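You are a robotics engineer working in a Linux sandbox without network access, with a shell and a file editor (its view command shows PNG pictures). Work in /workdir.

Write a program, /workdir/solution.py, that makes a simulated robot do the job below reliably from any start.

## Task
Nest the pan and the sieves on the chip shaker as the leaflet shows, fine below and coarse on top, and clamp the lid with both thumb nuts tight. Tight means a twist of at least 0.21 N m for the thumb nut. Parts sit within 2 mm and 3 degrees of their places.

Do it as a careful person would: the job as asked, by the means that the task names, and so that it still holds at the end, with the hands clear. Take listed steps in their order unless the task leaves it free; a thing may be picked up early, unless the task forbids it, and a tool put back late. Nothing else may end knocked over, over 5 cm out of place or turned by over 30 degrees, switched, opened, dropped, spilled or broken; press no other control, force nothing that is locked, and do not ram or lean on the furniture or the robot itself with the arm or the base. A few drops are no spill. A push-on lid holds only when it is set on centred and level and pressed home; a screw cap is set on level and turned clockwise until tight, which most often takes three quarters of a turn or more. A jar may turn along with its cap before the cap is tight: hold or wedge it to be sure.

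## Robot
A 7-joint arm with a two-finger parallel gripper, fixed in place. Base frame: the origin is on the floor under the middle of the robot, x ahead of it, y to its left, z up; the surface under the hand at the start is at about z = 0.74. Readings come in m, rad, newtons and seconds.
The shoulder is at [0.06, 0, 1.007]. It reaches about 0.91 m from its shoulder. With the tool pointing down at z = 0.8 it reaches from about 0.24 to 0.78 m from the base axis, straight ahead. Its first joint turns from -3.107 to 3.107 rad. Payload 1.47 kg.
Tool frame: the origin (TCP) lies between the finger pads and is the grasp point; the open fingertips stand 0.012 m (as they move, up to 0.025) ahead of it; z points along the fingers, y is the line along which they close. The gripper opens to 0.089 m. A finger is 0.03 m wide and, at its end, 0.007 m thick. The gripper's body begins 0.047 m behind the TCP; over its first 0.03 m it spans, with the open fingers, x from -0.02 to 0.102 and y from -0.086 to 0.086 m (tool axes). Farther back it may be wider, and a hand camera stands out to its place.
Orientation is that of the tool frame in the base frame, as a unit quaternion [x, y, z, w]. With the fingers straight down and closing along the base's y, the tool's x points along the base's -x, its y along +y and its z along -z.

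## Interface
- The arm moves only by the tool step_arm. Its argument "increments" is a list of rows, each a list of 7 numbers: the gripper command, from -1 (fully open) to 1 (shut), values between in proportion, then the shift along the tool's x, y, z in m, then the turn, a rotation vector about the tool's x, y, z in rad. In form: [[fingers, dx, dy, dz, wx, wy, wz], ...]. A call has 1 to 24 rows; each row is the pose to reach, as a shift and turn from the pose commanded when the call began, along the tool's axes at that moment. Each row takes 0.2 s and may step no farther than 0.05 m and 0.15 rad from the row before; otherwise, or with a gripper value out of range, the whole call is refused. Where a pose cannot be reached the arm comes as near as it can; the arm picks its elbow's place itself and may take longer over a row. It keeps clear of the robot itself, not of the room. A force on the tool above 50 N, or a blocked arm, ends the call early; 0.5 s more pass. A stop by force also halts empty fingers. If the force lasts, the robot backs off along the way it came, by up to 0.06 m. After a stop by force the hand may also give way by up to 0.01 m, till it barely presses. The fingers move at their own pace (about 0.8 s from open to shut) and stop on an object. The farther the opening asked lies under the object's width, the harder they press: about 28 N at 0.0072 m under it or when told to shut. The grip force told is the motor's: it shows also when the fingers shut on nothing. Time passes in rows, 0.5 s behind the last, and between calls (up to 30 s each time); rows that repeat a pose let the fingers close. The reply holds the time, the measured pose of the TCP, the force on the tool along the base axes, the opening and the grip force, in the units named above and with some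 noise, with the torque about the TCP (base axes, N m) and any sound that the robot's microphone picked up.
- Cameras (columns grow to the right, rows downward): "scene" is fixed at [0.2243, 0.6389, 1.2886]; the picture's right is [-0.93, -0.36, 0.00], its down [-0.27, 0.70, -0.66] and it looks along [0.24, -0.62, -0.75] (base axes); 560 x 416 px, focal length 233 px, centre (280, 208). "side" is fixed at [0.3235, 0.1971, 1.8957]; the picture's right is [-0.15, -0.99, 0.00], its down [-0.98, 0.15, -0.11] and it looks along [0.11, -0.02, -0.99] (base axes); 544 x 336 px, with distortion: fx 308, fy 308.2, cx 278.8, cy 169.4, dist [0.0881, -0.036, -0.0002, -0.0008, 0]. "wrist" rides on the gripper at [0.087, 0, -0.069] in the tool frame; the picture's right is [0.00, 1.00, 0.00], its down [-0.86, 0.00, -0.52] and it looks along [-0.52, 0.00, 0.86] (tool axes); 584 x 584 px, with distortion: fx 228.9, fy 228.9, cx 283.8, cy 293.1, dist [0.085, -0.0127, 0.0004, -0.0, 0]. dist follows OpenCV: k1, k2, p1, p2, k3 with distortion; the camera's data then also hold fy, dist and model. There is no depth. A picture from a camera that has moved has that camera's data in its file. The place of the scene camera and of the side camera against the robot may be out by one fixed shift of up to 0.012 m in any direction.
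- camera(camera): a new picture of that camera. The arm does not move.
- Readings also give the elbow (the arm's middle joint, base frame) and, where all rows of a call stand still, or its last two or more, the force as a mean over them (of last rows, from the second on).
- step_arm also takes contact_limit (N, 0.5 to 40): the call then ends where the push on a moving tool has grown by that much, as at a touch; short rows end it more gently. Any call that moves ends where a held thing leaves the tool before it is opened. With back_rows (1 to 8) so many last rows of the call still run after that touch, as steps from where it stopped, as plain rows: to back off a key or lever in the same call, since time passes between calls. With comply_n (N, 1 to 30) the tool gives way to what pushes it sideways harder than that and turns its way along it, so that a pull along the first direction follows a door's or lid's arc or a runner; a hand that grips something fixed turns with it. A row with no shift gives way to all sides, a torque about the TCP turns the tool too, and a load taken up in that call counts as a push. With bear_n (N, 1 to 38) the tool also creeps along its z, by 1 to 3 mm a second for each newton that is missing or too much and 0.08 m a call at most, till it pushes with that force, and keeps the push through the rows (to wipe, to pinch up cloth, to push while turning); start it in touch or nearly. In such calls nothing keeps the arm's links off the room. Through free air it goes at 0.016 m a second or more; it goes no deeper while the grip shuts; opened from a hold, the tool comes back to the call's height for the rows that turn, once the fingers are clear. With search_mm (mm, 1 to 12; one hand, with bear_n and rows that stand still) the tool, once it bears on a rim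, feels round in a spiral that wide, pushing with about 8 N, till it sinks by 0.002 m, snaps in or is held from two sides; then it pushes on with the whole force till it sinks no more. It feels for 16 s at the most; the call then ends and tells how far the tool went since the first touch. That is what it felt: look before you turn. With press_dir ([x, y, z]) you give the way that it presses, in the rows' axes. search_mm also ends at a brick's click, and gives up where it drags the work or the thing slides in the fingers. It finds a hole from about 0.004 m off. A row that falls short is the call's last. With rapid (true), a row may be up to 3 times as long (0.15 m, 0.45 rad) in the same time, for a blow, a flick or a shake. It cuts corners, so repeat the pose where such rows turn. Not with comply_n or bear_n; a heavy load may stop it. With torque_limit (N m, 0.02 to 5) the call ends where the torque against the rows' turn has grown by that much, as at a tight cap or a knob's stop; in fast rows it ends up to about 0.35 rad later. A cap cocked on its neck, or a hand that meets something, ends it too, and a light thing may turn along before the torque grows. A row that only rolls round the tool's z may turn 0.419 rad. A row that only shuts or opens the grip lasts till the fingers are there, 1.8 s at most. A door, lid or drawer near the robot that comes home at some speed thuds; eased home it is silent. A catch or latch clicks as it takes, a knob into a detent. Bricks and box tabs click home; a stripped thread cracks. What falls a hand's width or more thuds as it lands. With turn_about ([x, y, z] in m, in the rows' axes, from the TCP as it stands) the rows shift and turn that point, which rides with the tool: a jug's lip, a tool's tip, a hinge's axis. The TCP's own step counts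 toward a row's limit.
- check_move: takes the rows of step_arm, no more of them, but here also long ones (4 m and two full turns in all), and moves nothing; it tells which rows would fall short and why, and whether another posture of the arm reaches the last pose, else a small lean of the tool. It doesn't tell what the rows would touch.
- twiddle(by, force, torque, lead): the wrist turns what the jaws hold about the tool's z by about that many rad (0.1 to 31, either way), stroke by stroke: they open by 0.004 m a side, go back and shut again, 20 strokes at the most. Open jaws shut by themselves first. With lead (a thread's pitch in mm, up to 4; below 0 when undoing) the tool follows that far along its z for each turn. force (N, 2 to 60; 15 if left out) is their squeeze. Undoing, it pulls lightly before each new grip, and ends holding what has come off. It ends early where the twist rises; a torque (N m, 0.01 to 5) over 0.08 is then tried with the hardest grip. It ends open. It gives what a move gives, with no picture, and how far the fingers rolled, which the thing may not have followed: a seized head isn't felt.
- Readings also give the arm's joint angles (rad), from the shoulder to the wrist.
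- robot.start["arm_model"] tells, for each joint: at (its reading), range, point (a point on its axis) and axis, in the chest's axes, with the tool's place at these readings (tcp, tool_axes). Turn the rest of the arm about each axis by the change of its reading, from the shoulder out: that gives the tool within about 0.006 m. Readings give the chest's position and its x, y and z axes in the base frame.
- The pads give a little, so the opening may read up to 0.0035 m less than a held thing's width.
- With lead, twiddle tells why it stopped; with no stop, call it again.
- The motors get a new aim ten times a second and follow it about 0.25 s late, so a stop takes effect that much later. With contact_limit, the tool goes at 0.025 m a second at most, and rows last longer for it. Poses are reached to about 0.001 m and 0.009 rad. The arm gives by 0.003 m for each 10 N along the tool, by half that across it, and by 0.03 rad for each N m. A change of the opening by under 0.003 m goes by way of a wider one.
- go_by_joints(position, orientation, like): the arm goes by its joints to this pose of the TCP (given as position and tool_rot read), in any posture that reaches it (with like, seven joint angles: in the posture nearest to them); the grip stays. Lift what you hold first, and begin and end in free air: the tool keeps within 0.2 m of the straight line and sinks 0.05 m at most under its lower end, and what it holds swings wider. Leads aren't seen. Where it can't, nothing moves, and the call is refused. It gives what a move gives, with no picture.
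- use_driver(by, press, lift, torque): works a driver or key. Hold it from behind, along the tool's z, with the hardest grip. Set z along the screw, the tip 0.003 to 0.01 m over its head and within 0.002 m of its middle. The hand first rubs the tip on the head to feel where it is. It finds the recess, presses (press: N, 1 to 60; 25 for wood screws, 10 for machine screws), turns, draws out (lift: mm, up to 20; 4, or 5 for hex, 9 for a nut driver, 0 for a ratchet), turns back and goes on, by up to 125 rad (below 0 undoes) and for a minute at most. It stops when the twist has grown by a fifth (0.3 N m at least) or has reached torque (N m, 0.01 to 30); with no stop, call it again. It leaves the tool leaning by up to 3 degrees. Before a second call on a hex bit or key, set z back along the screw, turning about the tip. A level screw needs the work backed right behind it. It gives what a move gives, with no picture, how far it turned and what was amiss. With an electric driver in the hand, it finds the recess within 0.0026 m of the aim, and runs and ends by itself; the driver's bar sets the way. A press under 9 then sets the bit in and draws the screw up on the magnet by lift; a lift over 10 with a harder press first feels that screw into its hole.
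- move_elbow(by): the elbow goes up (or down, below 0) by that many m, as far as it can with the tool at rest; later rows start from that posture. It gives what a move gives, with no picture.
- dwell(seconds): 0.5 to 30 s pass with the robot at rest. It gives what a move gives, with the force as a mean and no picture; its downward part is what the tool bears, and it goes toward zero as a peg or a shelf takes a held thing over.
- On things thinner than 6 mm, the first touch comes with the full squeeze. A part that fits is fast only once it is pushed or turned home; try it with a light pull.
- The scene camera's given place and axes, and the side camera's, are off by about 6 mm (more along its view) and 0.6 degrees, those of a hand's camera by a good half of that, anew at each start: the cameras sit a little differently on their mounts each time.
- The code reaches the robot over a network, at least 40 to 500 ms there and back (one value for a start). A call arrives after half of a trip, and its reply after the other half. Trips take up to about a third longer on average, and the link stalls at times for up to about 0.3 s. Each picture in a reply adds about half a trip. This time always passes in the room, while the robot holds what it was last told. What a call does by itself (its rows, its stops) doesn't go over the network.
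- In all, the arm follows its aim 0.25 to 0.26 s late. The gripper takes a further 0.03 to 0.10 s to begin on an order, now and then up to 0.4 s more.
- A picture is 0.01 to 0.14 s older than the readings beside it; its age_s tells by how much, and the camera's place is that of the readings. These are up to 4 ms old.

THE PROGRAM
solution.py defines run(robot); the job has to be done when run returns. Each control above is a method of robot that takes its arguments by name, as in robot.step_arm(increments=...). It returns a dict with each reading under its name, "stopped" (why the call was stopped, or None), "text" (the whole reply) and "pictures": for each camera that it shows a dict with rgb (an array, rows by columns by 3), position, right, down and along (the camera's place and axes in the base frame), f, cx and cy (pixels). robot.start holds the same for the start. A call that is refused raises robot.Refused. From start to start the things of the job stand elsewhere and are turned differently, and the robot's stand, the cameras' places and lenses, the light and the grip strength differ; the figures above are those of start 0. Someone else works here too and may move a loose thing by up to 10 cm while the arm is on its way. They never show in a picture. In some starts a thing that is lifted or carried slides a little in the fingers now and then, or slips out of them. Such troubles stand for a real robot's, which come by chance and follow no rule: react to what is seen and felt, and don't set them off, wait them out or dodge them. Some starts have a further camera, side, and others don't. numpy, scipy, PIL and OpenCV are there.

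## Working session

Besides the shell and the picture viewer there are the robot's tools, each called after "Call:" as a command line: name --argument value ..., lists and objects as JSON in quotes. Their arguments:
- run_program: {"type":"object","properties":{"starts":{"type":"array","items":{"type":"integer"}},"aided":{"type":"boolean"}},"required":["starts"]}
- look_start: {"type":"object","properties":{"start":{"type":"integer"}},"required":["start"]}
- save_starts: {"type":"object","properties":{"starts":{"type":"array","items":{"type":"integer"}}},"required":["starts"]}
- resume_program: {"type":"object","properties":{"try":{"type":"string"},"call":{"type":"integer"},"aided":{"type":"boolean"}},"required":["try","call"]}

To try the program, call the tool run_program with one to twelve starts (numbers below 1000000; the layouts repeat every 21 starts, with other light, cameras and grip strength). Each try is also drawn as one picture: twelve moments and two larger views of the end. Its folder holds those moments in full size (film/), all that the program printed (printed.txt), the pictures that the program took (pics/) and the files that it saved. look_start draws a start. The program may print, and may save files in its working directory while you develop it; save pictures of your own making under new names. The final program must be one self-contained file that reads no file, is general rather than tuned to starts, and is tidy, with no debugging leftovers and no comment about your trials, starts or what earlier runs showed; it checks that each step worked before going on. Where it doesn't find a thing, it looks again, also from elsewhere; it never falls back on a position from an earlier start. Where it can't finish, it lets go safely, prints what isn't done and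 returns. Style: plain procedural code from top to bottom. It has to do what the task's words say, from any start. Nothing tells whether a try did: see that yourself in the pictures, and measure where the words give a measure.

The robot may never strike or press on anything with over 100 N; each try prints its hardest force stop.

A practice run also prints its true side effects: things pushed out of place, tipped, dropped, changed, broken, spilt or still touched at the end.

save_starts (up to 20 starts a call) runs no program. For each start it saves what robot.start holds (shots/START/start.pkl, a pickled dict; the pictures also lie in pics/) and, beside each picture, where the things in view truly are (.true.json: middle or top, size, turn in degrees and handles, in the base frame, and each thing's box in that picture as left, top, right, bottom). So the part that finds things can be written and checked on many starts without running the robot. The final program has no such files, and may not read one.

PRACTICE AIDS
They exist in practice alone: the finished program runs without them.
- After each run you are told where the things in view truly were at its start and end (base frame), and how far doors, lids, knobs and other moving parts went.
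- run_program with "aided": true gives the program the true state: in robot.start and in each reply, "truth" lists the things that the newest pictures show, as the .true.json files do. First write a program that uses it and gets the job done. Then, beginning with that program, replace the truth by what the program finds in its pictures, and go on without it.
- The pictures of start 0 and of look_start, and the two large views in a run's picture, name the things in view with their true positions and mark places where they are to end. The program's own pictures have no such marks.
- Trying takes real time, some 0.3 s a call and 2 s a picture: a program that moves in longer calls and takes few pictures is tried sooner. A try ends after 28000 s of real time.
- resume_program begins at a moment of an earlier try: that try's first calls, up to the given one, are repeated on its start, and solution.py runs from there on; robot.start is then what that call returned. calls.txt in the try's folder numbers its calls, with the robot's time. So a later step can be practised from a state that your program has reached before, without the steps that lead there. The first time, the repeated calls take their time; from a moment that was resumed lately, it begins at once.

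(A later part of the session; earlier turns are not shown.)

```bash
cd /workdir; ls; ls runs | tail -20; cat build.sh; wc -l src/*.py; cat dev/ex13.py
```

```text
__pycache__
build.sh
dev
pics
runs
shots
solution.py
src
src_bak_014
src_bak_019
start0
t1.py
t10.py
t11.py
t12.py
t13.py
t14.py
t15.py
t16.py
t17.py
t18.py
t19.py
t2.py
t20.py
t21.py
t22.py
t23.py
t24.py
t25.py
t3.py
t4.py
t5.py
t6.py
t7.py
t8.py
t9.py
tr.sh
017_start12
018_start12
019_start12
020_start0
020_start10
020_start12
020_start15
020_start3
020_start6
021_start12
022_start0
022_start12
023_start21
023_start22
023_start23
023_start24
023_start25
023_start26
023_start31
023_start37
#!/bin/bash
cd /workdir
cat src/p*.py > solution.py
if [ "$1" != final ]; then echo -e "\n\n_best_fit_plain = best_fit" >> solution.py; cat dev/debug.py >> solution.py; [ -n "$2" ] && cat "$2" >> solution.py; fi
python3 -m py_compile solution.py && echo built
  214 src/p1_base.py
  314 src/p2_vision.py
  245 src/p3_plan.py
  508 src/p4_act.py
   97 src/p5_setup.py
 1378 total

_clamp = clamp
def clamp():
    global FIRM
    _clamp()
    FIRM = 0.72
    for nut in S.nuts[::-1] * 2: tighten(nut)
```

```bash
cd /workdir; cat src/p1_base.py src/p2_vision.py
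```

```text
"""Nest the pan and the sieves on the chip shaker, put the lid on and tighten both thumb nuts.

Lengths are in m, angles in rad. A pose is a 4 x 4 matrix in the base frame; the frame of a
thing has its origin in the middle of its underside and z along its axis.
"""
import itertools
from types import SimpleNamespace

import cv2
import numpy as np
from scipy.spatial.transform import Rotation

# The parts, bottom to top, and their dimensions.
BOWLS = ('pan', 'fine sieve', 'medium sieve', 'coarse sieve')
PARTS = (*BOWLS, 'lid', 'nut', 'nut')
BOWL_R, BOWL_WALL, BOWL_H, SKIRT = 0.051, 0.003, 0.042, 0.008
BASE_L, BASE_W, BASE_H = 0.100, 0.070, 0.046
RING_IN, RING_OUT, RING_H = 0.048, 0.054, 0.054
ROD_X, ROD_R, ROD_H = 0.072, 0.0037, 0.207
LID_R, LID_H, BAR_L, BAR_W, BAR_H, HOLE_R = 0.053, 0.003, 0.088, 0.014, 0.006, 0.0053
KNOB_R, KNOB_H = 0.012, 0.030
NUT_R, NUT_H, BOSS_R, BOSS_H, NUT_HOLE = 0.015, 0.016, 0.008, 0.006, 0.0044
LEAD_IN, PITCH, FLAT = 0.0035, 0.00125, np.pi / 6
STACK_H = BASE_H + 4 * (BOWL_H - SKIRT) + SKIRT
TABLE_Z = 0.74

FULL_GAP = 0.089
X, Y, Z = np.eye(3)

S = SimpleNamespace()


class Failed(Exception):
    """A step cannot be finished."""


class Lost(Exception):
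    """The part is not, or no longer, in the fingers."""


# ---------------------------------------------------------------- geometry

def frame(position=(0, 0, 0), axes=np.eye(3)):
    pose = np.eye(4)
    pose[:3, :3], pose[:3, 3] = axes, position
    return pose


def turn(rotvec):
    return frame(axes=cv2.Rodrigues(np.asarray(rotvec, float))[0])


def upright(position, yaw=0.0):
    return frame(position) @ turn(yaw * Z)


def raised(pose, height):
    return frame(height * Z) @ pose


def inverse(pose):
    return frame(-pose[:3, 3] @ pose[:3, :3], pose[:3, :3].T)


def place(pose, points):
    return points @ np.swapaxes(pose[..., :3, :3], -1, -2) + pose[..., None, :3, 3]


def rotvec_of(pose):
    return Rotation.from_matrix(pose[..., :3, :3]).as_rotvec()


def yaw_of(pose):
    return np.arctan2(pose[1, 0] - pose[0, 1], pose[0, 0] + pose[1, 1])


def tilt_of(pose):
    return np.arccos(min(abs(pose[2, 2]), 1.0))


def apart(a, b):
    """Horizontal distance between two poses."""
    return np.linalg.norm(a[:2, 3] - b[:2, 3])


def wrap(angle, period=2 * np.pi):
    return (angle + period / 2) % period - period / 2


def nudged(pose, by):
    """The pose shifted by by[:3] and turned by by[3:], both in its own axes."""
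    return pose @ frame(by[:3]) @ turn(by[3:])


def lying(spot, quarters):
    """The pose of a nut that is tipped over by so many quarter turns, with its head over the spot."""
    middle = (BOSS_H + NUT_H) / 2
    height = (middle, NUT_R * np.cos(FLAT / 2), NUT_H - middle)[quarters]
    return raised(spot, height) @ turn(quarters * np.pi / 2 * Y) @ frame(-middle * Z)


def tipped(pose):
    """By how many quarter turns a thing is tipped over."""
    return 1 - round(pose[2, 2])


def tip_reach(gap):
    """How far the fingertips stand ahead of the TCP."""
    return 0.025 - 0.013 * (max(gap, 0) / FULL_GAP) ** 1.7


def hand_boxes(gap):
    """The hand as boxes (low corner, high corner) in the tool frame; fingers come first."""
    half, tip = gap / 2, tip_reach(gap)
    boxes = []
    for width, inner, outer, back, front in ((0.016, half, half + 0.008, 0.024, 0.0),
                                             (0.016, half, half + 0.020, 0.062, 0.018),
                                             (0.020, half / 2, half + 0.044, 0.100, 0.055)):
        boxes.append([(-width, inner, tip - back), (width, outer, tip - front)])
        boxes.append([(-width, -outer, tip - back), (width, -inner, tip - front)])
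    boxes += [[(-0.027, -0.055, -0.090), (0.027, 0.055, -0.047)],
              [(-0.058, -0.055, -0.290), (0.040, 0.055, -0.085)],
              [(0.030, -0.008, -0.135), (0.085, 0.008, -0.075)],
              [(0.068, -0.014, -0.095), (0.104, 0.014, -0.055)]]
    return np.array(boxes)


def corners(box):
    return np.array(list(itertools.product(*box.T)))


# ---------------------------------------------------------------- the things' edges

def circle(radius, z, count, x=0.0):
    """Edges are arrays of rows: a point, then the edge's direction there."""
    angle = (np.arange(count) + 0.5) * 2 * np.pi / count
    cos, sin, zero = np.cos(angle), np.sin(angle), np.zeros(count)
    return np.column_stack([x + radius * cos, radius * sin, zero + z, -sin, cos, zero])


def line(start, end, count):
    start, span = np.asarray(start, float), np.subtract(end, start)
    points = start + span * ((np.arange(count) + 0.5) / count)[:, None]
    return np.hstack([points, np.tile(span / np.linalg.norm(span), (count, 1))])


def polygon(vertices, spacing):
    ends = zip(vertices, np.roll(vertices, -1, axis=0))
    return np.vstack([line(a, b, max(2, int(np.linalg.norm(b - a) / spacing))) for a, b in ends])


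def rectangle(x, y, z, spacing):
    return polygon(np.array([(x, -y, z), (x, y, z), (-x, y, z), (-x, -y, z)]), spacing)


def facing(edges, eye):
    """The part of an anticlockwise level outline whose wall is seen from the eye."""
    sight = eye - edges[:, :3]
    outward = np.cross(edges[:, 3:], Z)
    return edges[(sight * outward).sum(1) > 0.1 * np.linalg.norm(sight, axis=1)]


def flanks(radius, low, high, count, eye, x=0.0):
    """The two outline edges of an upright cylinder."""
    across = np.cross(eye - x * X, Z)
    across *= radius / (np.linalg.norm(across) + 1e-9)
    feet = (x * X + across, x * X - across)
    return np.vstack([line(foot + low * Z, foot + high * Z, count) for foot in feet])


def unhidden(edges, eye, radius, low, high):
    """The edges that are not behind an upright cylinder on the axis."""
    points = edges[:, :3]
    seen = np.ones(len(points), bool)
    for z in np.linspace(low, high, 12):
        share = (z - points[:, 2]) / (eye[2] - points[:, 2])
        crossing = points[:, :2] + share[:, None] * (eye[:2] - points[:, :2])
        seen &= (share < 0) | (np.linalg.norm(crossing, axis=1) > radius)
    return edges[seen]


def nut_outline(eye):
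    top, bottom = (polygon(circle(NUT_R, z, 12)[:, :3], 0.002) for z in (NUT_H, BOSS_H))
    slope = eye[2] / (np.linalg.norm(eye[:2]) + 1e-9)
    if slope > 0.5:
        return np.vstack([top, facing(bottom, eye), circle(NUT_HOLE, NUT_H, 16)])
    edges = [facing(top, eye), flanks(NUT_R, BOSS_H, NUT_H, 5, eye), flanks(BOSS_R, 0, BOSS_H / 2, 2, eye)]
    if slope < -0.25:
        edges += [unhidden(bottom, eye, BOSS_R, 0, BOSS_H), circle(BOSS_R, 0, 32), circle(NUT_HOLE, 0, 16)]
    else:
        edges += [facing(bottom, eye), facing(circle(BOSS_R, 0, 24), eye)]
    return np.vstack(edges)


def outline(kind, eye):
    """The edges of a thing that show from the eye, all in its own frame; a closed shaker shows its lid."""
    if kind in BOWLS:
        return np.vstack([circle(BOWL_R, BOWL_H, 72), circle(BOWL_R - BOWL_WALL, BOWL_H, 72),
                          facing(circle(BOWL_R, SKIRT, 48), eye)])
    if kind == 'nut':
        return nut_outline(eye)
    if kind == 'lid':
        disc = circle(LID_R, LID_H, 60)
        flat = np.vstack([disc[np.abs(disc[:, 1]) > BAR_W + 0.003], rectangle(BAR_L, BAR_W, BAR_H, 0.006),
                          circle(HOLE_R, BAR_H, 16, ROD_X), circle(HOLE_R, BAR_H, 16, -ROD_X)])
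        return np.vstack([unhidden(flat, eye, KNOB_R + 0.001, BAR_H, KNOB_H), circle(KNOB_R, KNOB_H - 0.001, 16),
                          flanks(KNOB_R, BAR_H, KNOB_H - 0.002, 4, eye)])
    if S.lid is not None:
        edges = outline('lid', place(inverse(S.lid), eye[None])[0])
        return np.hstack([place(S.lid, edges[:, :3]), edges[:, 3:] @ S.lid[:3, :3].T])
    edges = [rectangle(BASE_L, BASE_W, BASE_H, 0.012), circle(RING_IN, RING_H, 60), circle(RING_OUT, RING_H, 60)]
    for x in (ROD_X, -ROD_X):
        edges += [flanks(ROD_R, RING_H, ROD_H - 0.003, 20, eye, x), circle(ROD_R, ROD_H, 8, x)]
    return unhidden(np.vstack(edges), eye, BOWL_R + 0.001, RING_H + 0.001, S.stack) if S.stack else np.vstack(edges)


# ---------------------------------------------------------------- pictures

def camera_axes(picture):
    return Rotation.from_matrix(np.column_stack([picture['right'], picture['down'], picture['along']])).as_matrix()


def slopes_of(image):
    """Squared colour gradients as two channels, with the doubled angle, so that an edge's sign does not count."""
    dx, dy = (cv2.Sobel(image, -1, *order) / 8 for order in ((1, 0), (0, 1)))
    return np.dstack([(dx * dx - dy * dy).sum(2), (2 * dx * dy).sum(2)])


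def make_view(picture, reading):
    """A wrist picture with the hand's pose, its edge strengths and where the hand hides the room."""
    rgb = picture['rgb'].astype(np.float32)
    view = SimpleNamespace(
        hand=frame(reading['position'], camera_axes(picture) @ S.told_axes.T),
        focal=np.array([picture['f'], picture.get('fy', picture['f'])]),
        centre=np.array([picture['cx'], picture['cy']]) - 0.5,
        dist=np.array(picture.get('dist', np.zeros(5))),
        colour=cv2.GaussianBlur(rgb, (0, 0), 0.6) + 4,
        image=cv2.GaussianBlur(16 * np.sqrt(rgb + 4), (0, 0), 0.6),
        gap=reading['finger_gap'], rings={})
    view.slopes = slopes_of(view.image)
    view.open = np.zeros(rgb.shape[:2], np.uint8)
    view.open[4:-4, 4:-4] = 1
    for box in hand_boxes(reading['finger_gap'])[:7]:
        pixels = project(view, place(view.hand, corners(box)))
        cv2.fillConvexPoly(view.open, cv2.convexHull(pixels.round().astype(np.int32)), 0)
    view.open[int(project(view, place(view.hand, np.array([[0.027, 0, -0.047]])))[0, 1]):] = 0
    return view


def hide_load(view):
    """Mark where the held part hides the room."""
    points = 1.04 * outline(S.held, Z)[:, :3]
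    points = np.vstack([points, points * (1, 1, 0)])
    for piece in (points[np.linalg.norm(points[:, :2], axis=1) < 0.056], points[np.abs(points[:, 1]) < 0.016]):
        pixels = project(view, place(view.hand @ S.load, piece))
        cv2.fillConvexPoly(view.open, cv2.convexHull(pixels.round().astype(np.int32)), 0)


def project(view, points):
    camera = view.hand @ S.mount
    local = (points - camera[:3, 3]) @ camera[:3, :3]
    x, y = (np.clip(local[..., i] / np.maximum(local[..., 2], 1e-3), -2, 2) for i in (0, 1))
    k1, k2, p1, p2, k3 = view.dist
    r2 = x * x + y * y
    scale = 1 + r2 * (k1 + r2 * (k2 + r2 * k3))
    return view.centre + view.focal * np.stack([x * scale + 2 * p1 * x * y + p2 * (r2 + 2 * x * x),
                                                y * scale + 2 * p2 * x * y + p1 * (r2 + 2 * y * y)], -1)


def sample(image, pixels, method=cv2.INTER_LINEAR):
    pixels = np.atleast_3d(pixels if pixels.ndim > 2 else pixels[None]).astype(np.float32)
    return cv2.remap(image, pixels[..., 0], pixels[..., 1], method)


def edges_in(view, kind, pose):
    return outline(kind, (inverse(pose) @ view.hand @ S.mount)[:3, 3])


def trace(view, edges, poses):
    """Pixels, normals in the picture and visibility of a thing's edges at one or many poses."""
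    points = place(poses, edges[:, :3])
    pixels = project(view, points)
    along = project(view, place(poses, edges[:, :3] + 1e-4 * edges[:, 3:])) - pixels
    normals = along[..., ::-1] * (1, -1) / (np.linalg.norm(along, axis=-1, keepdims=True) + 1e-12)
    seen = sample(view.open, pixels, cv2.INTER_NEAREST).reshape(pixels.shape[:-1]) > 0
    if view.gap > 0.02:
        seen |= (np.abs(place(inverse(view.hand), points) - 0.015 * Z) < (0.025, view.gap / 2 + 0.001, 0.025)).all(-1)
    return pixels, normals, seen


def evidence(views, kind, poses, blur=0.0):
    """For each pose, from 0 to 1: how much of the thing's outline the pictures show there."""
    total, count = 0, 0
    for view in views:
        edges = edges_in(view, kind, poses[len(poses) // 2])
        slopes = cv2.GaussianBlur(view.slopes, (0, 0), blur) if blur else view.slopes
        pixels, normals, seen = trace(view, edges[::2] if blur else edges, poses)
        slope, (nx, ny) = sample(slopes, pixels), np.moveaxis(normals, -1, 0)
        strength = np.sqrt(np.maximum(slope[..., 0] * (nx * nx - ny * ny) + slope[..., 1] * 2 * nx * ny, 0))
        total = total + (seen * strength / (strength + 6)).sum(1)
        count = count + seen.sum(1)
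    return total / np.maximum(count, 0.4 * seen.shape[1])


def match_edges(view, kind, pose, reach):
    """The picture's edges within reach pixels of the outline: model points, pixels, normals."""
    edges = edges_in(view, kind, pose)
    pixels, normals, seen = trace(view, edges, pose)
    steps = np.arange(-reach - 1, reach + 1.01, 0.25)
    across = pixels[:, None] + steps[:, None] * normals[:, None]
    sideways = normals[:, None, ::-1] * (1, -1)
    profile = sum(sample(view.image, across + k * sideways, cv2.INTER_CUBIC) for k in (-1, 0, 1)) / 3
    slope = np.linalg.norm(profile[:, 4:] - profile[:, :-4], axis=2)
    before, middle, after, steps = slope[:, :-2], slope[:, 1:-1], slope[:, 2:], steps[3:-3]
    merit = (middle > before) * (middle >= after) * np.sqrt(middle) * np.exp(-0.5 * (steps / (0.6 * reach)) ** 2)
    best = np.arange(len(edges)), merit.argmax(1)
    bend = np.minimum(before[best] - 2 * middle[best] + after[best], -1e-6)
    offset = steps[best[1]] + 0.125 * (before[best] - after[best]) / bend
    good = seen & (merit[best] > 0) & (middle[best] > 3)
    return edges[good, :3], (pixels + offset[:, None] * normals)[good], normals[good]


def linearise(view, pose, matches):
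    """Misfit of the matches in pixels, and its rates for a nudge of the thing and of the camera."""
    points, pixels, normals = matches
    world, camera = place(pose, points), view.hand @ S.mount
    here = project(view, world)
    pull = np.column_stack([((project(view, world + 1e-5 * axis) - here) * normals).sum(1) for axis in (X, Y, Z)]) / 1e-5
    on_thing, on_camera = pull @ pose[:3, :3], -pull @ camera[:3, :3]
    return (((here - pixels) * normals).sum(1), np.hstack([on_thing, np.cross(points, on_thing)]),
            np.hstack([on_camera, np.cross(place(inverse(camera), world), on_camera)]))


def solve(misfit, rates, slack, scale):
    """The change that best removes the misfit, with little heed to outliers; slack is its likely size."""
    rates, change = rates * slack, np.zeros(len(slack))
    for width in scale * np.geomspace(6, 1, 10):
        weighted = rates.T / (1 + ((misfit + rates @ change) / width) ** 2)
        change = -np.linalg.solve(weighted @ rates + 0.1 * np.eye(len(slack)), weighted @ misfit)
    return change * slack


# How freely a fit may shift and turn a thing along its own axes.
FREE = np.array([0.005, 0.005, 0.005, 0.1, 0.1, 0.1])


def refine(views, kind, pose, slack):
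    """Fit the pose to the edges, to a fraction of a pixel."""
    for reach in (3, 2, 1.5, 1.5):
        misfits, rates, _ = zip(*(linearise(view, pose, match_edges(view, kind, pose, reach)) for view in views))
        pose = nudged(pose, solve(np.concatenate(misfits), np.vstack(rates), slack, reach / 5))
    return pose


def best_fit(views, kind, guesses, slack, tries=5):
    """Refine the most likely of the guessed poses; gives the best pose and its evidence."""
    rough = np.concatenate([evidence(views, kind, guesses[i:i + 2000], 1.2) for i in range(0, len(guesses), 2000)])
    fits = np.array([refine(views, kind, guesses[i], slack) for i in np.argsort(-rough)[:tries]])
    scores = [evidence(views, kind, fit[None])[0] for fit in fits]
    return fits[np.argmax(scores)], max(scores)


def spread(pose, *ranges):
    """The pose nudged by all combinations of the values given for x, y, z and the three turns."""
    changes = np.array(list(itertools.product(*ranges)), float)
    poses = np.tile(np.eye(4), (len(changes), 1, 1))
    poses[:, :3, :3], poses[:, :3, 3] = Rotation.from_rotvec(changes[:, 3:]).as_matrix(), changes[:, :3]
    return pose @ poses


def span(reach, step):
    return np.arange(-round(reach / step), round(reach / step) + 1) * step


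# ---------------------------------------------------------------- finding things

# The evidence that counts as seen, and the less that will do for a thing right where it is expected.
SEEN, THERE = 0.48, 0.37

# Red and blue, each over green, of the bowls' walls.
HUES = ((1.06, 0.95), (0.80, 0.77), (0.85, 1.33), (1.9, 0.89))


def rings(view, radius, height, count):
    """Places on the table over which the picture shows a level ring of this radius at this height."""
    cell = 0.002 if radius < 0.02 else 0.003
    camera = (view.hand @ S.mount)[:3, 3]
    offsets = span(min(0.7, 2.0 * (camera[2] - S.table)), cell)
    grid = np.dstack([*np.meshgrid(camera[0] + offsets, camera[1] + offsets), np.full([len(offsets)] * 2, S.table + height)])
    pixels = project(view, grid)
    slopes = slopes_of(sample(view.image, pixels))
    slopes *= (sample(view.open, pixels, cv2.INTER_NEAREST) / (np.linalg.norm(slopes, axis=2) + 40))[..., None]
    xs, ys = np.meshgrid(*[span(radius + 4 * cell, cell)] * 2)
    ring = np.exp(-0.5 * ((np.hypot(xs, ys) - radius) / cell) ** 2)
    response = sum(cv2.filter2D(slopes[..., i], -1, ring * wave(2 * np.arctan2(ys, xs)) / ring.sum())
                   for i, wave in enumerate((np.cos, np.sin)))
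    peaks = (response == cv2.dilate(response, np.ones((9, 9)))) & (response > 0.17)
    peaks &= np.linalg.norm(grid[..., :2] - S.shoulder[:2], axis=2) > 0.15
    return [upright(spot - height * Z) for spot in grid[peaks][np.argsort(-response[peaks])[:count]]]


def showing(views, kind, pose):
    """The views that have most of the thing in them, nearest first."""
    views = [v for v in views if trace(v, edges_in(v, kind, pose), pose)[2].mean() > 0.55]
    return sorted(views, key=lambda v: np.linalg.norm((v.hand @ S.mount - pose)[:3, 3]))


def fit_near(views, kind, pose, reach, yaws=(0,)):
    """The best pose at the same height within reach of this one, and its evidence."""
    offsets, up = span(reach, 0.002 if kind == 'nut' else 0.003), np.abs(np.round(Z @ pose[:3, :3]))
    guesses = spread(frame(pose[:3, 3]), offsets, offsets, [0], [0], [0], yaws) @ frame(axes=pose[:3, :3])
    return best_fit(views, kind, guesses, FREE * np.concatenate([1 - up, up]), tries=3)


def colours_on(view, pose, radius, height):
    """The colours along a level circle on the thing's axis, where it is not hidden by the hand."""
    pixels = project(view, place(pose, circle(radius, height, 36)[:, :3]))
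    colours = sample(view.colour, pixels)[sample(view.open, pixels, cv2.INTER_NEAREST) > 0]
    return colours if len(colours) else np.ones((1, 3))


def colour_share(view, kind, pose):
    """How much of the thing, if it is at this pose, has the right colour in the picture."""
    if kind == 'nut':
        red, green, blue = np.vstack([colours_on(view, pose, 0.0095, NUT_H), colours_on(view, pose, 0.012, 0.011)]).T
        return np.mean((blue < 0.8 * green) & (red > 0.95 * green))
    if kind == 'lid':
        knob, plate = np.median(colours_on(view, pose, 0.006, KNOB_H), axis=0), colours_on(view, pose, 0.04, LID_H)
        return np.mean((knob.sum() < 0.85 * plate.sum(1)) & (np.ptp(np.log(plate), axis=1) < 0.25))
    if kind == 'shaker' and S.lid is not None:
        return colour_share(view, 'lid', pose @ S.lid)
    if kind == 'shaker':
        red, green, blue = colours_on(view, pose, 0.064, BASE_H).T
        return np.mean((np.abs(red / green - 0.94) < 0.14) & (np.abs(blue / green - 1) < 0.17))
    wall = colours_on(view, pose, BOWL_R - BOWL_WALL / 2, BOWL_H - 0.007)
    hues = np.linalg.norm(np.log(wall[:, None, ::2] / wall[:, None, 1:2] / np.array(HUES)), axis=2).argmin(1)
    dark = wall.sum(1) < 0.8 * np.median(view.colour[::8, ::8].sum(2))
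    return np.mean((hues == BOWLS.index(kind)) & (dark | (kind != 'pan')))


def sighting(view, kind, spot):
    """The pose of a thing of this kind at about this spot and its evidence, if the picture shows one."""
    yaws = {'nut': span(0.17, 0.17), 'lid': span(np.pi / 2, 0.05), 'shaker': span(np.pi / 2, 0.05)}.get(kind, [0])
    if colour_share(view, kind, spot) > 0.4 and showing([view], kind, spot):
        pose, score = fit_near([view], kind, spot, 0.003, yaws)
        if score > {'nut': 0.68, 'shaker': 0.52}.get(kind, 0.61) and colour_share(view, kind, pose) > 0.6:
            return score, pose
    return None


def ledges(point):
    """The heights over the table at which a nut can come to rest at this place."""
    x, y, _ = place(inverse(S.shaker), point[None])[0]
    return [height for height, there in (
        (0, abs(x) > BASE_L or abs(y) > BASE_W),
        (BASE_H, abs(x) < BASE_L and abs(y) < BASE_W and np.hypot(x, y) > RING_OUT),
        (STACK_H + LID_H, S.lid is not None and np.hypot(x, y) < LID_R),
        (ROD_H - LEAD_IN, np.hypot(x + (ROD_X if S.nuts else -ROD_X), y) < 0.008)) if there]


def overlap(view, pose, blob):
    """From 0 to 1: how well a nut at this pose covers the blob of pixels."""
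    shape = np.zeros(blob.shape, np.uint8)
    for radius, low, high in ((NUT_R, BOSS_H, NUT_H), (BOSS_R, 0, BOSS_H)):
        pixels = project(view, place(pose, np.vstack([circle(radius, z, 12)[:, :3] for z in (low, high)])))
        cv2.fillConvexPoly(shape, cv2.convexHull((16 * pixels).astype(np.int32)), 1, shift=4)
    return (shape & blob).sum() / (shape | blob).sum()


def fallen_nuts(view):
    """Sightings of nuts that may lie any way up, on the table or on the shaker."""
    brass = np.log(view.colour[..., 1] / view.colour[..., 2])
    brass = (brass - cv2.medianBlur(np.clip(100 * brass + 100, 0, 255).astype(np.uint8), 151) / 100 + 1 > 0.35) & (view.open > 0)
    _, labels, boxes, middles = cv2.connectedComponentsWithStats(brass.astype(np.uint8))
    camera, found = view.hand @ S.mount, []
    for label in np.nonzero(boxes[:, 4] > 30)[0][1:]:
        ray = cv2.undistortPoints(((middles[label] - view.centre) / view.focal)[None, None], np.eye(3), view.dist)
        ray, guesses = camera[:3, :3] @ (*ray[0, 0], 1), []
        for height in (0, BASE_H, STACK_H + LID_H, ROD_H - LEAD_IN):
            spot = camera[:3, 3] + ray * (S.table + height + 0.012 - camera[2, 3]) / ray[2] - 0.012 * Z
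            if ray[2] < -0.4 and height in ledges(spot):
                guesses += [lying(upright(spot, FLAT * k), quarters) for quarters in range(3) for k in range((1, 12, 1)[quarters])]
        blob = np.zeros(brass.shape, np.uint8)
        cv2.drawContours(blob, cv2.findContours((labels == label).astype(np.uint8), cv2.RETR_EXTERNAL, cv2.CHAIN_APPROX_NONE)[0], -1, 1, -1)
        fits = [fit_near([view], 'nut', guess, 0.003, span(0.17, 0.17)) for guess in guesses if overlap(view, guess, blob) > 0.45]
        fits = [((score + overlap(view, pose, blob)) / 2, pose) for pose, score in fits]
        found += sorted(fits, key=lambda fit: fit[0])[-1:]
    return [fit for fit in found if fit[0] > 0.66]


def find(views, kind):
    """The poses of the things of a kind that stand on the table in these views, surest first."""
    ring = {'nut': (NUT_R, NUT_H), 'lid': (LID_R, LID_H),
            'shaker': (BOWL_R, max(S.stack, RING_H))}.get(kind, (BOWL_R - BOWL_WALL / 2, BOWL_H))
    found = []
    for view in views:
        if ring not in view.rings:
            view.rings[ring] = rings(view, *ring, 12)
        spots = [spot for spot in view.rings[ring] if kind == 'shaker' or S.shaker is None or apart(spot, S.shaker) > 0.075]
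        found += fallen_nuts(view) if kind == 'nut' and S.fallen else filter(None, (sighting(view, kind, spot) for spot in spots))
    votes = [sum(score - SEEN for score, other in found if apart(pose, other) < 0.02) + score / 100 for score, pose in found]
    poses = []
    for index in np.argsort(votes)[::-1]:
        if all(apart(found[index][1], other) > (0.025 if kind == 'nut' else 0.09) for other in poses):
            poses.append(found[index][1])
    return poses


def calibrate(views, things):
    """Fit the camera's mount, the table's height and the things' poses to all views together."""
    poses = [pose for _, pose in things]
    slack = np.concatenate([[0.005] * 6, [0.005], np.tile([0.005, 0.005, 0.1], len(poses))])
    for first in (True, False, False, False):
        misfits, rates = [], []
        for index, ((kind, _), pose) in enumerate(zip(things, poses)):
            for view in showing(views, kind, pose):
                local, score = fit_near([view], kind, pose, 0.012) if first else (pose, 1)
                if score > SEEN:
                    misfit, by_thing, by_camera = linearise(view, pose, match_edges(view, kind, local, 1.5))
                    rows = np.zeros((len(misfit), len(slack)))
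                    rows[:, :6], rows[:, 6] = by_camera, by_thing[:, 2]
                    rows[:, 7 + 3 * index:10 + 3 * index] = by_thing[:, [0, 1, 5]]
                    misfits.append(misfit)
                    rates.append(rows)
        change = solve(np.concatenate(misfits), np.vstack(rates), slack, 1.0 if first else 0.3)
        S.mount, S.table = nudged(S.mount, change[:6]), S.table + change[6]
        poses = [nudged(pose, (x, y, change[6], 0, 0, yaw)) for pose, (x, y, yaw) in zip(poses, change[7:].reshape(-1, 3))]
    return poses
```

```bash
cd /workdir; cat src/p3_plan.py
```

```text
# ---------------------------------------------------------------- the arm's reach and room

DOWN = frame(axes=np.diag([1.0, -1.0, -1.0]))
CARRY = 0.29
NUT_LEANS = (0, 0.1, 0.2, 0.3, 0.4, 0.5, 0.6)


def arm(joints):
    """For rows of joint angles: the tool's poses, the joints' centres and their axes."""
    moved = np.tile(np.eye(4), (len(joints), 1, 1))
    centres, axes = [], []
    for point, axis, angle in zip(S.points, S.axes, (joints - S.at).T):
        centres.append(place(moved, point[None])[:, 0])
        axes.append(moved[:, :3, :3] @ axis)
        step = np.tile(np.eye(4), (len(joints), 1, 1))
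        step[:, :3, :3] = Rotation.from_rotvec(angle[:, None] * axis).as_matrix()
        step[:, :3, 3] = point - step[:, :3, :3] @ point
        moved = moved @ step
    return moved @ S.tool_at, np.stack(centres, 1), np.stack(axes, 1)


def bearing(pose):
    return np.arctan2(pose[..., 1, 3] - S.shoulder[1], pose[..., 0, 3] - S.shoulder[0])


def postures(poses):
    """Joint angles with the elbow straight up for each pose, and the reach to spare (below 0: out of reach)."""
    joints = np.tile([0, 0.4, 0, 1.5, 0, 1.2, 0], (len(poses), 1))
    joints[:, 0] = bearing(poses)
    joints[:, 6] = wrap(joints[:, 0] - np.arctan2(poses[:, 1, 0] + poses[:, 0, 1], poses[:, 0, 0] - poses[:, 1, 1]))
    used = [0, 1, 3, 4, 5, 6]
    for _ in range(25):
        tools, centres, axes = arm(joints)
        twist = Rotation.from_matrix(poses[:, :3, :3] @ tools[:, :3, :3].swapaxes(1, 2)).as_rotvec()
        error = np.hstack([poses[:, :3, 3] - tools[:, :3, 3], 0.3 * twist])
        rates = np.concatenate([np.cross(axes, tools[:, None, :3, 3] - centres), 0.3 * axes], 2)[:, used]
        step = np.linalg.solve(rates @ rates.swapaxes(1, 2) + 2e-4 * np.eye(6), rates @ error[..., None])[..., 0]
        joints[:, used] += np.clip(step, -0.25, 0.25)
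        joints[:, 3] = np.maximum(joints[:, 3], 0.1)
    inside = ((joints > S.limits[:, 0] + 0.1) & (joints < S.limits[:, 1] - 0.1)).all(1) & (np.abs(joints[:, 6]) < 2.6)
    spare = S.arm_length - 0.010 - np.linalg.norm(centres[:, 5] - S.shoulder, axis=1)
    return joints, np.where(inside & (np.linalg.norm(error, axis=1) < 0.001), spare, -1)


def obstacles(without=None, stack=True):
    """Points on the shaker and on the loose parts; the part at the pose 'without' is left out."""
    fixed = [rectangle(BASE_L, BASE_W, BASE_H, 0.008)]
    fixed += [circle(ROD_R, z, 4, x) for x in (ROD_X, -ROD_X) for z in np.linspace(BASE_H, ROD_H, 20)]
    if stack:
        fixed += [circle(RING_OUT, z, 36) for z in np.arange(max(S.stack, RING_H), BASE_H, -0.015)]
    if S.lid is not None:
        fixed += [circle(radius, STACK_H + KNOB_H, 12, x) for radius, x in ((KNOB_R, 0), (NUT_R, ROD_X), (NUT_R, -ROD_X))
                  if stack or x == 0]
    cloud = [place(S.shaker, np.vstack(fixed)[:, :3])]
    for kind, pose in S.loose:
        if without is None or apart(pose, without) > 0.012:
            cloud.append(place(pose, outline(kind, Z)[::2, :3]))
    return np.vstack(cloud)


def room(joints, gap, cloud, load=None):
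    """The least distance from the hand, its load and the arm to the cloud and the table, over rows of joints."""
    tools, centres, axes = arm(joints)
    boxes = hand_boxes(gap)
    if load is not None:
        boxes = np.concatenate([boxes, load[None]])
    local = ((cloud - tools[:, None, :3, 3]) @ tools[:, :3, :3])[:, :, None]
    least = np.linalg.norm(np.maximum(np.maximum(boxes[:, 0] - local, local - boxes[:, 1]), 0), axis=3).min()
    least = min(least, place(tools, np.vstack([corners(box) for box in boxes[2:]]))[..., 2].min() - S.table)
    shoulder, elbow, wrist = centres[:, 1], centres[:, 3], centres[:, 5]
    fork = wrist - 0.055 * axes[:, 5]
    for start, end, radius in ((shoulder, elbow, 0.06), (elbow, wrist, 0.048), (fork, fork - 0.12 * axes[:, 4], 0.045)):
        offset, link = cloud - start[:, None], (end - start)[:, None]
        share = np.clip((offset * link).sum(2) / (link * link).sum(2), 0, 1)
        least = min(least, np.linalg.norm(offset - share[..., None] * link, axis=2).min() - radius)
    return least


def leaned(pose, height, lean):
    """The pose at this height over the table, with the fingers swung away from the robot by lean."""
    angle = bearing(pose)
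    axes = turn(lean * np.array([np.sin(angle), -np.cos(angle), 0]))[:3, :3] @ pose[:3, :3]
    return frame((pose[0, 3], pose[1, 3], S.table + height), axes)


def approach(finals, costs, gaps, rise, cloud):
    """The best way down to one of the final tool poses: from carrying height by way of a pose just above it."""
    leans = (0, 0.08, 0.16, 0.24, 0.32, 0.4)
    poses = np.array([[final, raised(final, rise)] + [leaned(final, CARRY, lean) for lean in leans] for final in finals])
    joints, spare = postures(poses.reshape(-1, 4, 4))
    joints, spare = joints.reshape(len(finals), -1, 7), spare.reshape(len(finals), -1)
    least = spare[:, :2].min(1)
    costs = costs + 0.05 * joints[:, 0, 6] ** 2 + 60 * np.maximum(0.015 - least, 0)
    best = None
    for i in np.argsort(costs):
        if best and costs[i] > best.cost:
            break
        if least[i] < 0 or spare[i, 2:].max() < 0:
            continue
        top = 2 + np.argmax(spare[i, 2:] >= 0)
        path = np.vstack([np.linspace(joints[i, 0], joints[i, 1], 3), np.linspace(joints[i, 1], joints[i, top], 8)[1:]])
        clear = room(path, gaps[i], cloud)
        cost = costs[i] + 100 * max(0.015 - clear, 0)
        if clear > 0.003 and (not best or cost < best.cost):
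            best = SimpleNamespace(final=poses[i, 0], hover=poses[i, top], gap=gaps[i], cost=cost, clear=clear, index=i)
    return best


# ---------------------------------------------------------------- grips

def rim_grip(side):
    """The tool's pose in a bowl's frame, pinching its wall."""
    return frame((0, side * (BOWL_R - BOWL_WALL / 2), BOWL_H + 0.002)) @ DOWN


def knob_grip(floor, lean):
    """The tool's pose around an upright knob or nut, the pads' lower corner just above floor."""
    tip = (0.02 * lean + 0.015 * (np.cos(lean) - 1), 0, floor + 0.015 * np.sin(lean))
    return frame(tip) @ DOWN @ turn(lean * Y) @ frame(-tip_reach(0.028) * Z)


def nut_grip(lean):
    return knob_grip(0.003, lean)


def corner_grip(lean):
    """The tool's pose over a spot, the pads' lower corner just above it."""
    return frame(0.002 * Z) @ DOWN @ turn(lean * Y) @ frame((0.015 * np.sign(lean), 0, -tip_reach(0.028)))


def grips(kind, pose):
    """The ways to hold a part, best first: cost and the tool's pose in the part's frame."""
    if kind in BOWLS:
        return [(0, rim_grip(side)) for side in (1, -1)]
    if tipped(pose):
        spot = inverse(lying(np.eye(4), tipped(pose)))
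        return [(0, spot @ turn(yaw * Z) @ corner_grip(lean)) for lean in (1.05, -0.52, 0.3, 0) for yaw in (0, np.pi)]
    if kind == 'nut':
        return [(4 * lean, nut_grip(lean)) for lean in NUT_LEANS]
    return sorted(((4 * lean + np.cos(yaw) ** 2, turn(yaw * Z) @ knob_grip(0.011, lean))
                   for lean in (0, 0.1, 0.2, 0.3, 0.4) for yaw in np.arange(12) * np.pi / 12), key=lambda grip: grip[0])


def alike(kind, pose):
    """The part's pose turned about its upright axis, by the steps that leave a standing part the same."""
    count = {'lid': 2, 'nut': 12}.get(kind, 24)
    return [pose @ turn(2 * np.pi * k / count * np.round(Z @ pose[:3, :3])) for k in range(count)]


def open_gap(kind):
    return 0.03 if kind in BOWLS else 0.048


def way_to_take(kind, pose, grip):
    """A far bowl is pinched with the hand leaning in over it; it then swings into line with the pads."""
    leans = (0, 0.1, 0.2, 0.3, 0.4, 0.5, 0.6, 0.7) if kind in BOWLS else (0,)
    options = [(same @ grip @ turn(-np.sign(grip[1, 3]) * lean * X), 3 * lean, open_gap(kind) + 0.04 * lean)
               for lean in leans for same in ([pose] if tipped(pose) == 1 else alike(kind, pose))]
    finals, costs, gaps = map(np.array, zip(*options))
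    return approach(finals, costs, gaps, 0.055, obstacles(pose, stack=kind == 'nut' or not on_shaker(pose)))


def on_shaker(pose):
    return apart(pose, S.shaker) < 0.08


def way_to_put(kind, goal, grip):
    """A nut is brought to its rod with the hand turned back as far as it goes, ready to screw."""
    goals = alike(kind, goal)
    costs = np.zeros(len(goals))
    if kind == 'nut' and on_shaker(goal):
        high, low = turning_range(goal, grip)
        if high - low < 0.8:
            return None
        shares = np.linspace(0, 0.6, 6)
        goals = [upright(goal[:3, 3], high - share * (high - low)) for share in shares]
        costs = shares + max(1.7 - (high - low), 0)
    gaps = np.full(len(goals), open_gap(kind))
    return approach(np.array(goals) @ grip, costs, gaps, 0.03, obstacles(stack=not on_shaker(goal)))


def choose_grip(kind, pose, goal):
    """The way to take the part, with a grip that also lets it be put at its goal; None if there is none."""
    best = None
    for cost, grip in grips(kind, pose):
        if best and cost > best.cost - 0.2:
            break
        put = way_to_put(kind, goal, grip)
        take = put and way_to_take(kind, pose, grip)
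        if take and (not best or cost + put.cost + take.cost < best.cost):
            best = take
            best.cost, best.grip, best.goal = cost + put.cost + take.cost, grip, goal
    return best


def plan(kind, pose, goal):
    """The way to take the part to its goal or, if no grip serves for both ends, to a free spot; or None.

    A nut that has fallen over is put down a quarter turn nearer to upright.
    """
    ends = [lying(free_spot(), tipped(pose) - k) for k in (1, 0)] if tipped(pose) else [goal, free_spot()]
    return next(filter(None, (choose_grip(kind, pose, end) for end in ends)), None)


def turning_range(nut, grip):
    """The widest range of yaws, highest first, in which the hand can turn the nut with this grip."""
    yaws = bearing(nut) + span(1.9, 0.1) - yaw_of(grip @ DOWN)
    cloud = obstacles(stack=False)
    joints, spare = postures(np.array([upright(nut[:3, 3], yaw) @ grip for yaw in yaws]))
    good = [more > 0.004 and room(row[None], open_gap('nut'), cloud) > 0.004 for row, more in zip(joints, spare)]
    runs = [list(run) for ok, run in itertools.groupby(range(len(yaws)), key=good.__getitem__) if ok]
    run = max(runs, key=len, default=[0])
    return yaws[run[-1]], yaws[run[0]]


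def turning_grip(nut):
    """The most upright grip that leaves room for good strokes, and its range of yaws."""
    for lean in NUT_LEANS:
        high, low = turning_range(nut, nut_grip(lean))
        if high - low > 1.65:
            return nut_grip(lean), high, low
    raise Failed('the hand cannot turn the nut where it is')


def goal_of(step):
    """Where the part of this step belongs; a nut's goal is where it starts on its rod."""
    if step < 4:
        return raised(S.shaker, BASE_H + step * (BOWL_H - SKIRT))
    if step == 4:
        return raised(S.shaker, STACK_H)
    return S.shaker @ frame((ROD_X if step == 5 else -ROD_X, 0, ROD_H - LEAD_IN))


def free_spot():
    """A clear place within easy reach, among the places where the parts stood and so on the table."""
    cloud = obstacles()[:, :2]
    spots = np.array([a + share * (b - a) for a, b in itertools.combinations(S.on_table, 2)
                      for share in np.linspace(0, 1, 13)])
    clear = np.linalg.norm(spots[:, None] - cloud, axis=2).min(1)
    out = np.linalg.norm(spots - S.shoulder[:2], axis=1)
    from_shaker = np.linalg.norm(spots - S.shaker[:2, 3], axis=1)
    merit = np.minimum(clear, 0.12) - np.maximum(np.abs(out - 0.48) - 0.1, 0) - np.maximum(0.22 - from_shaker, 0)
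    return upright((*spots[np.argmax(merit)], S.table))
```

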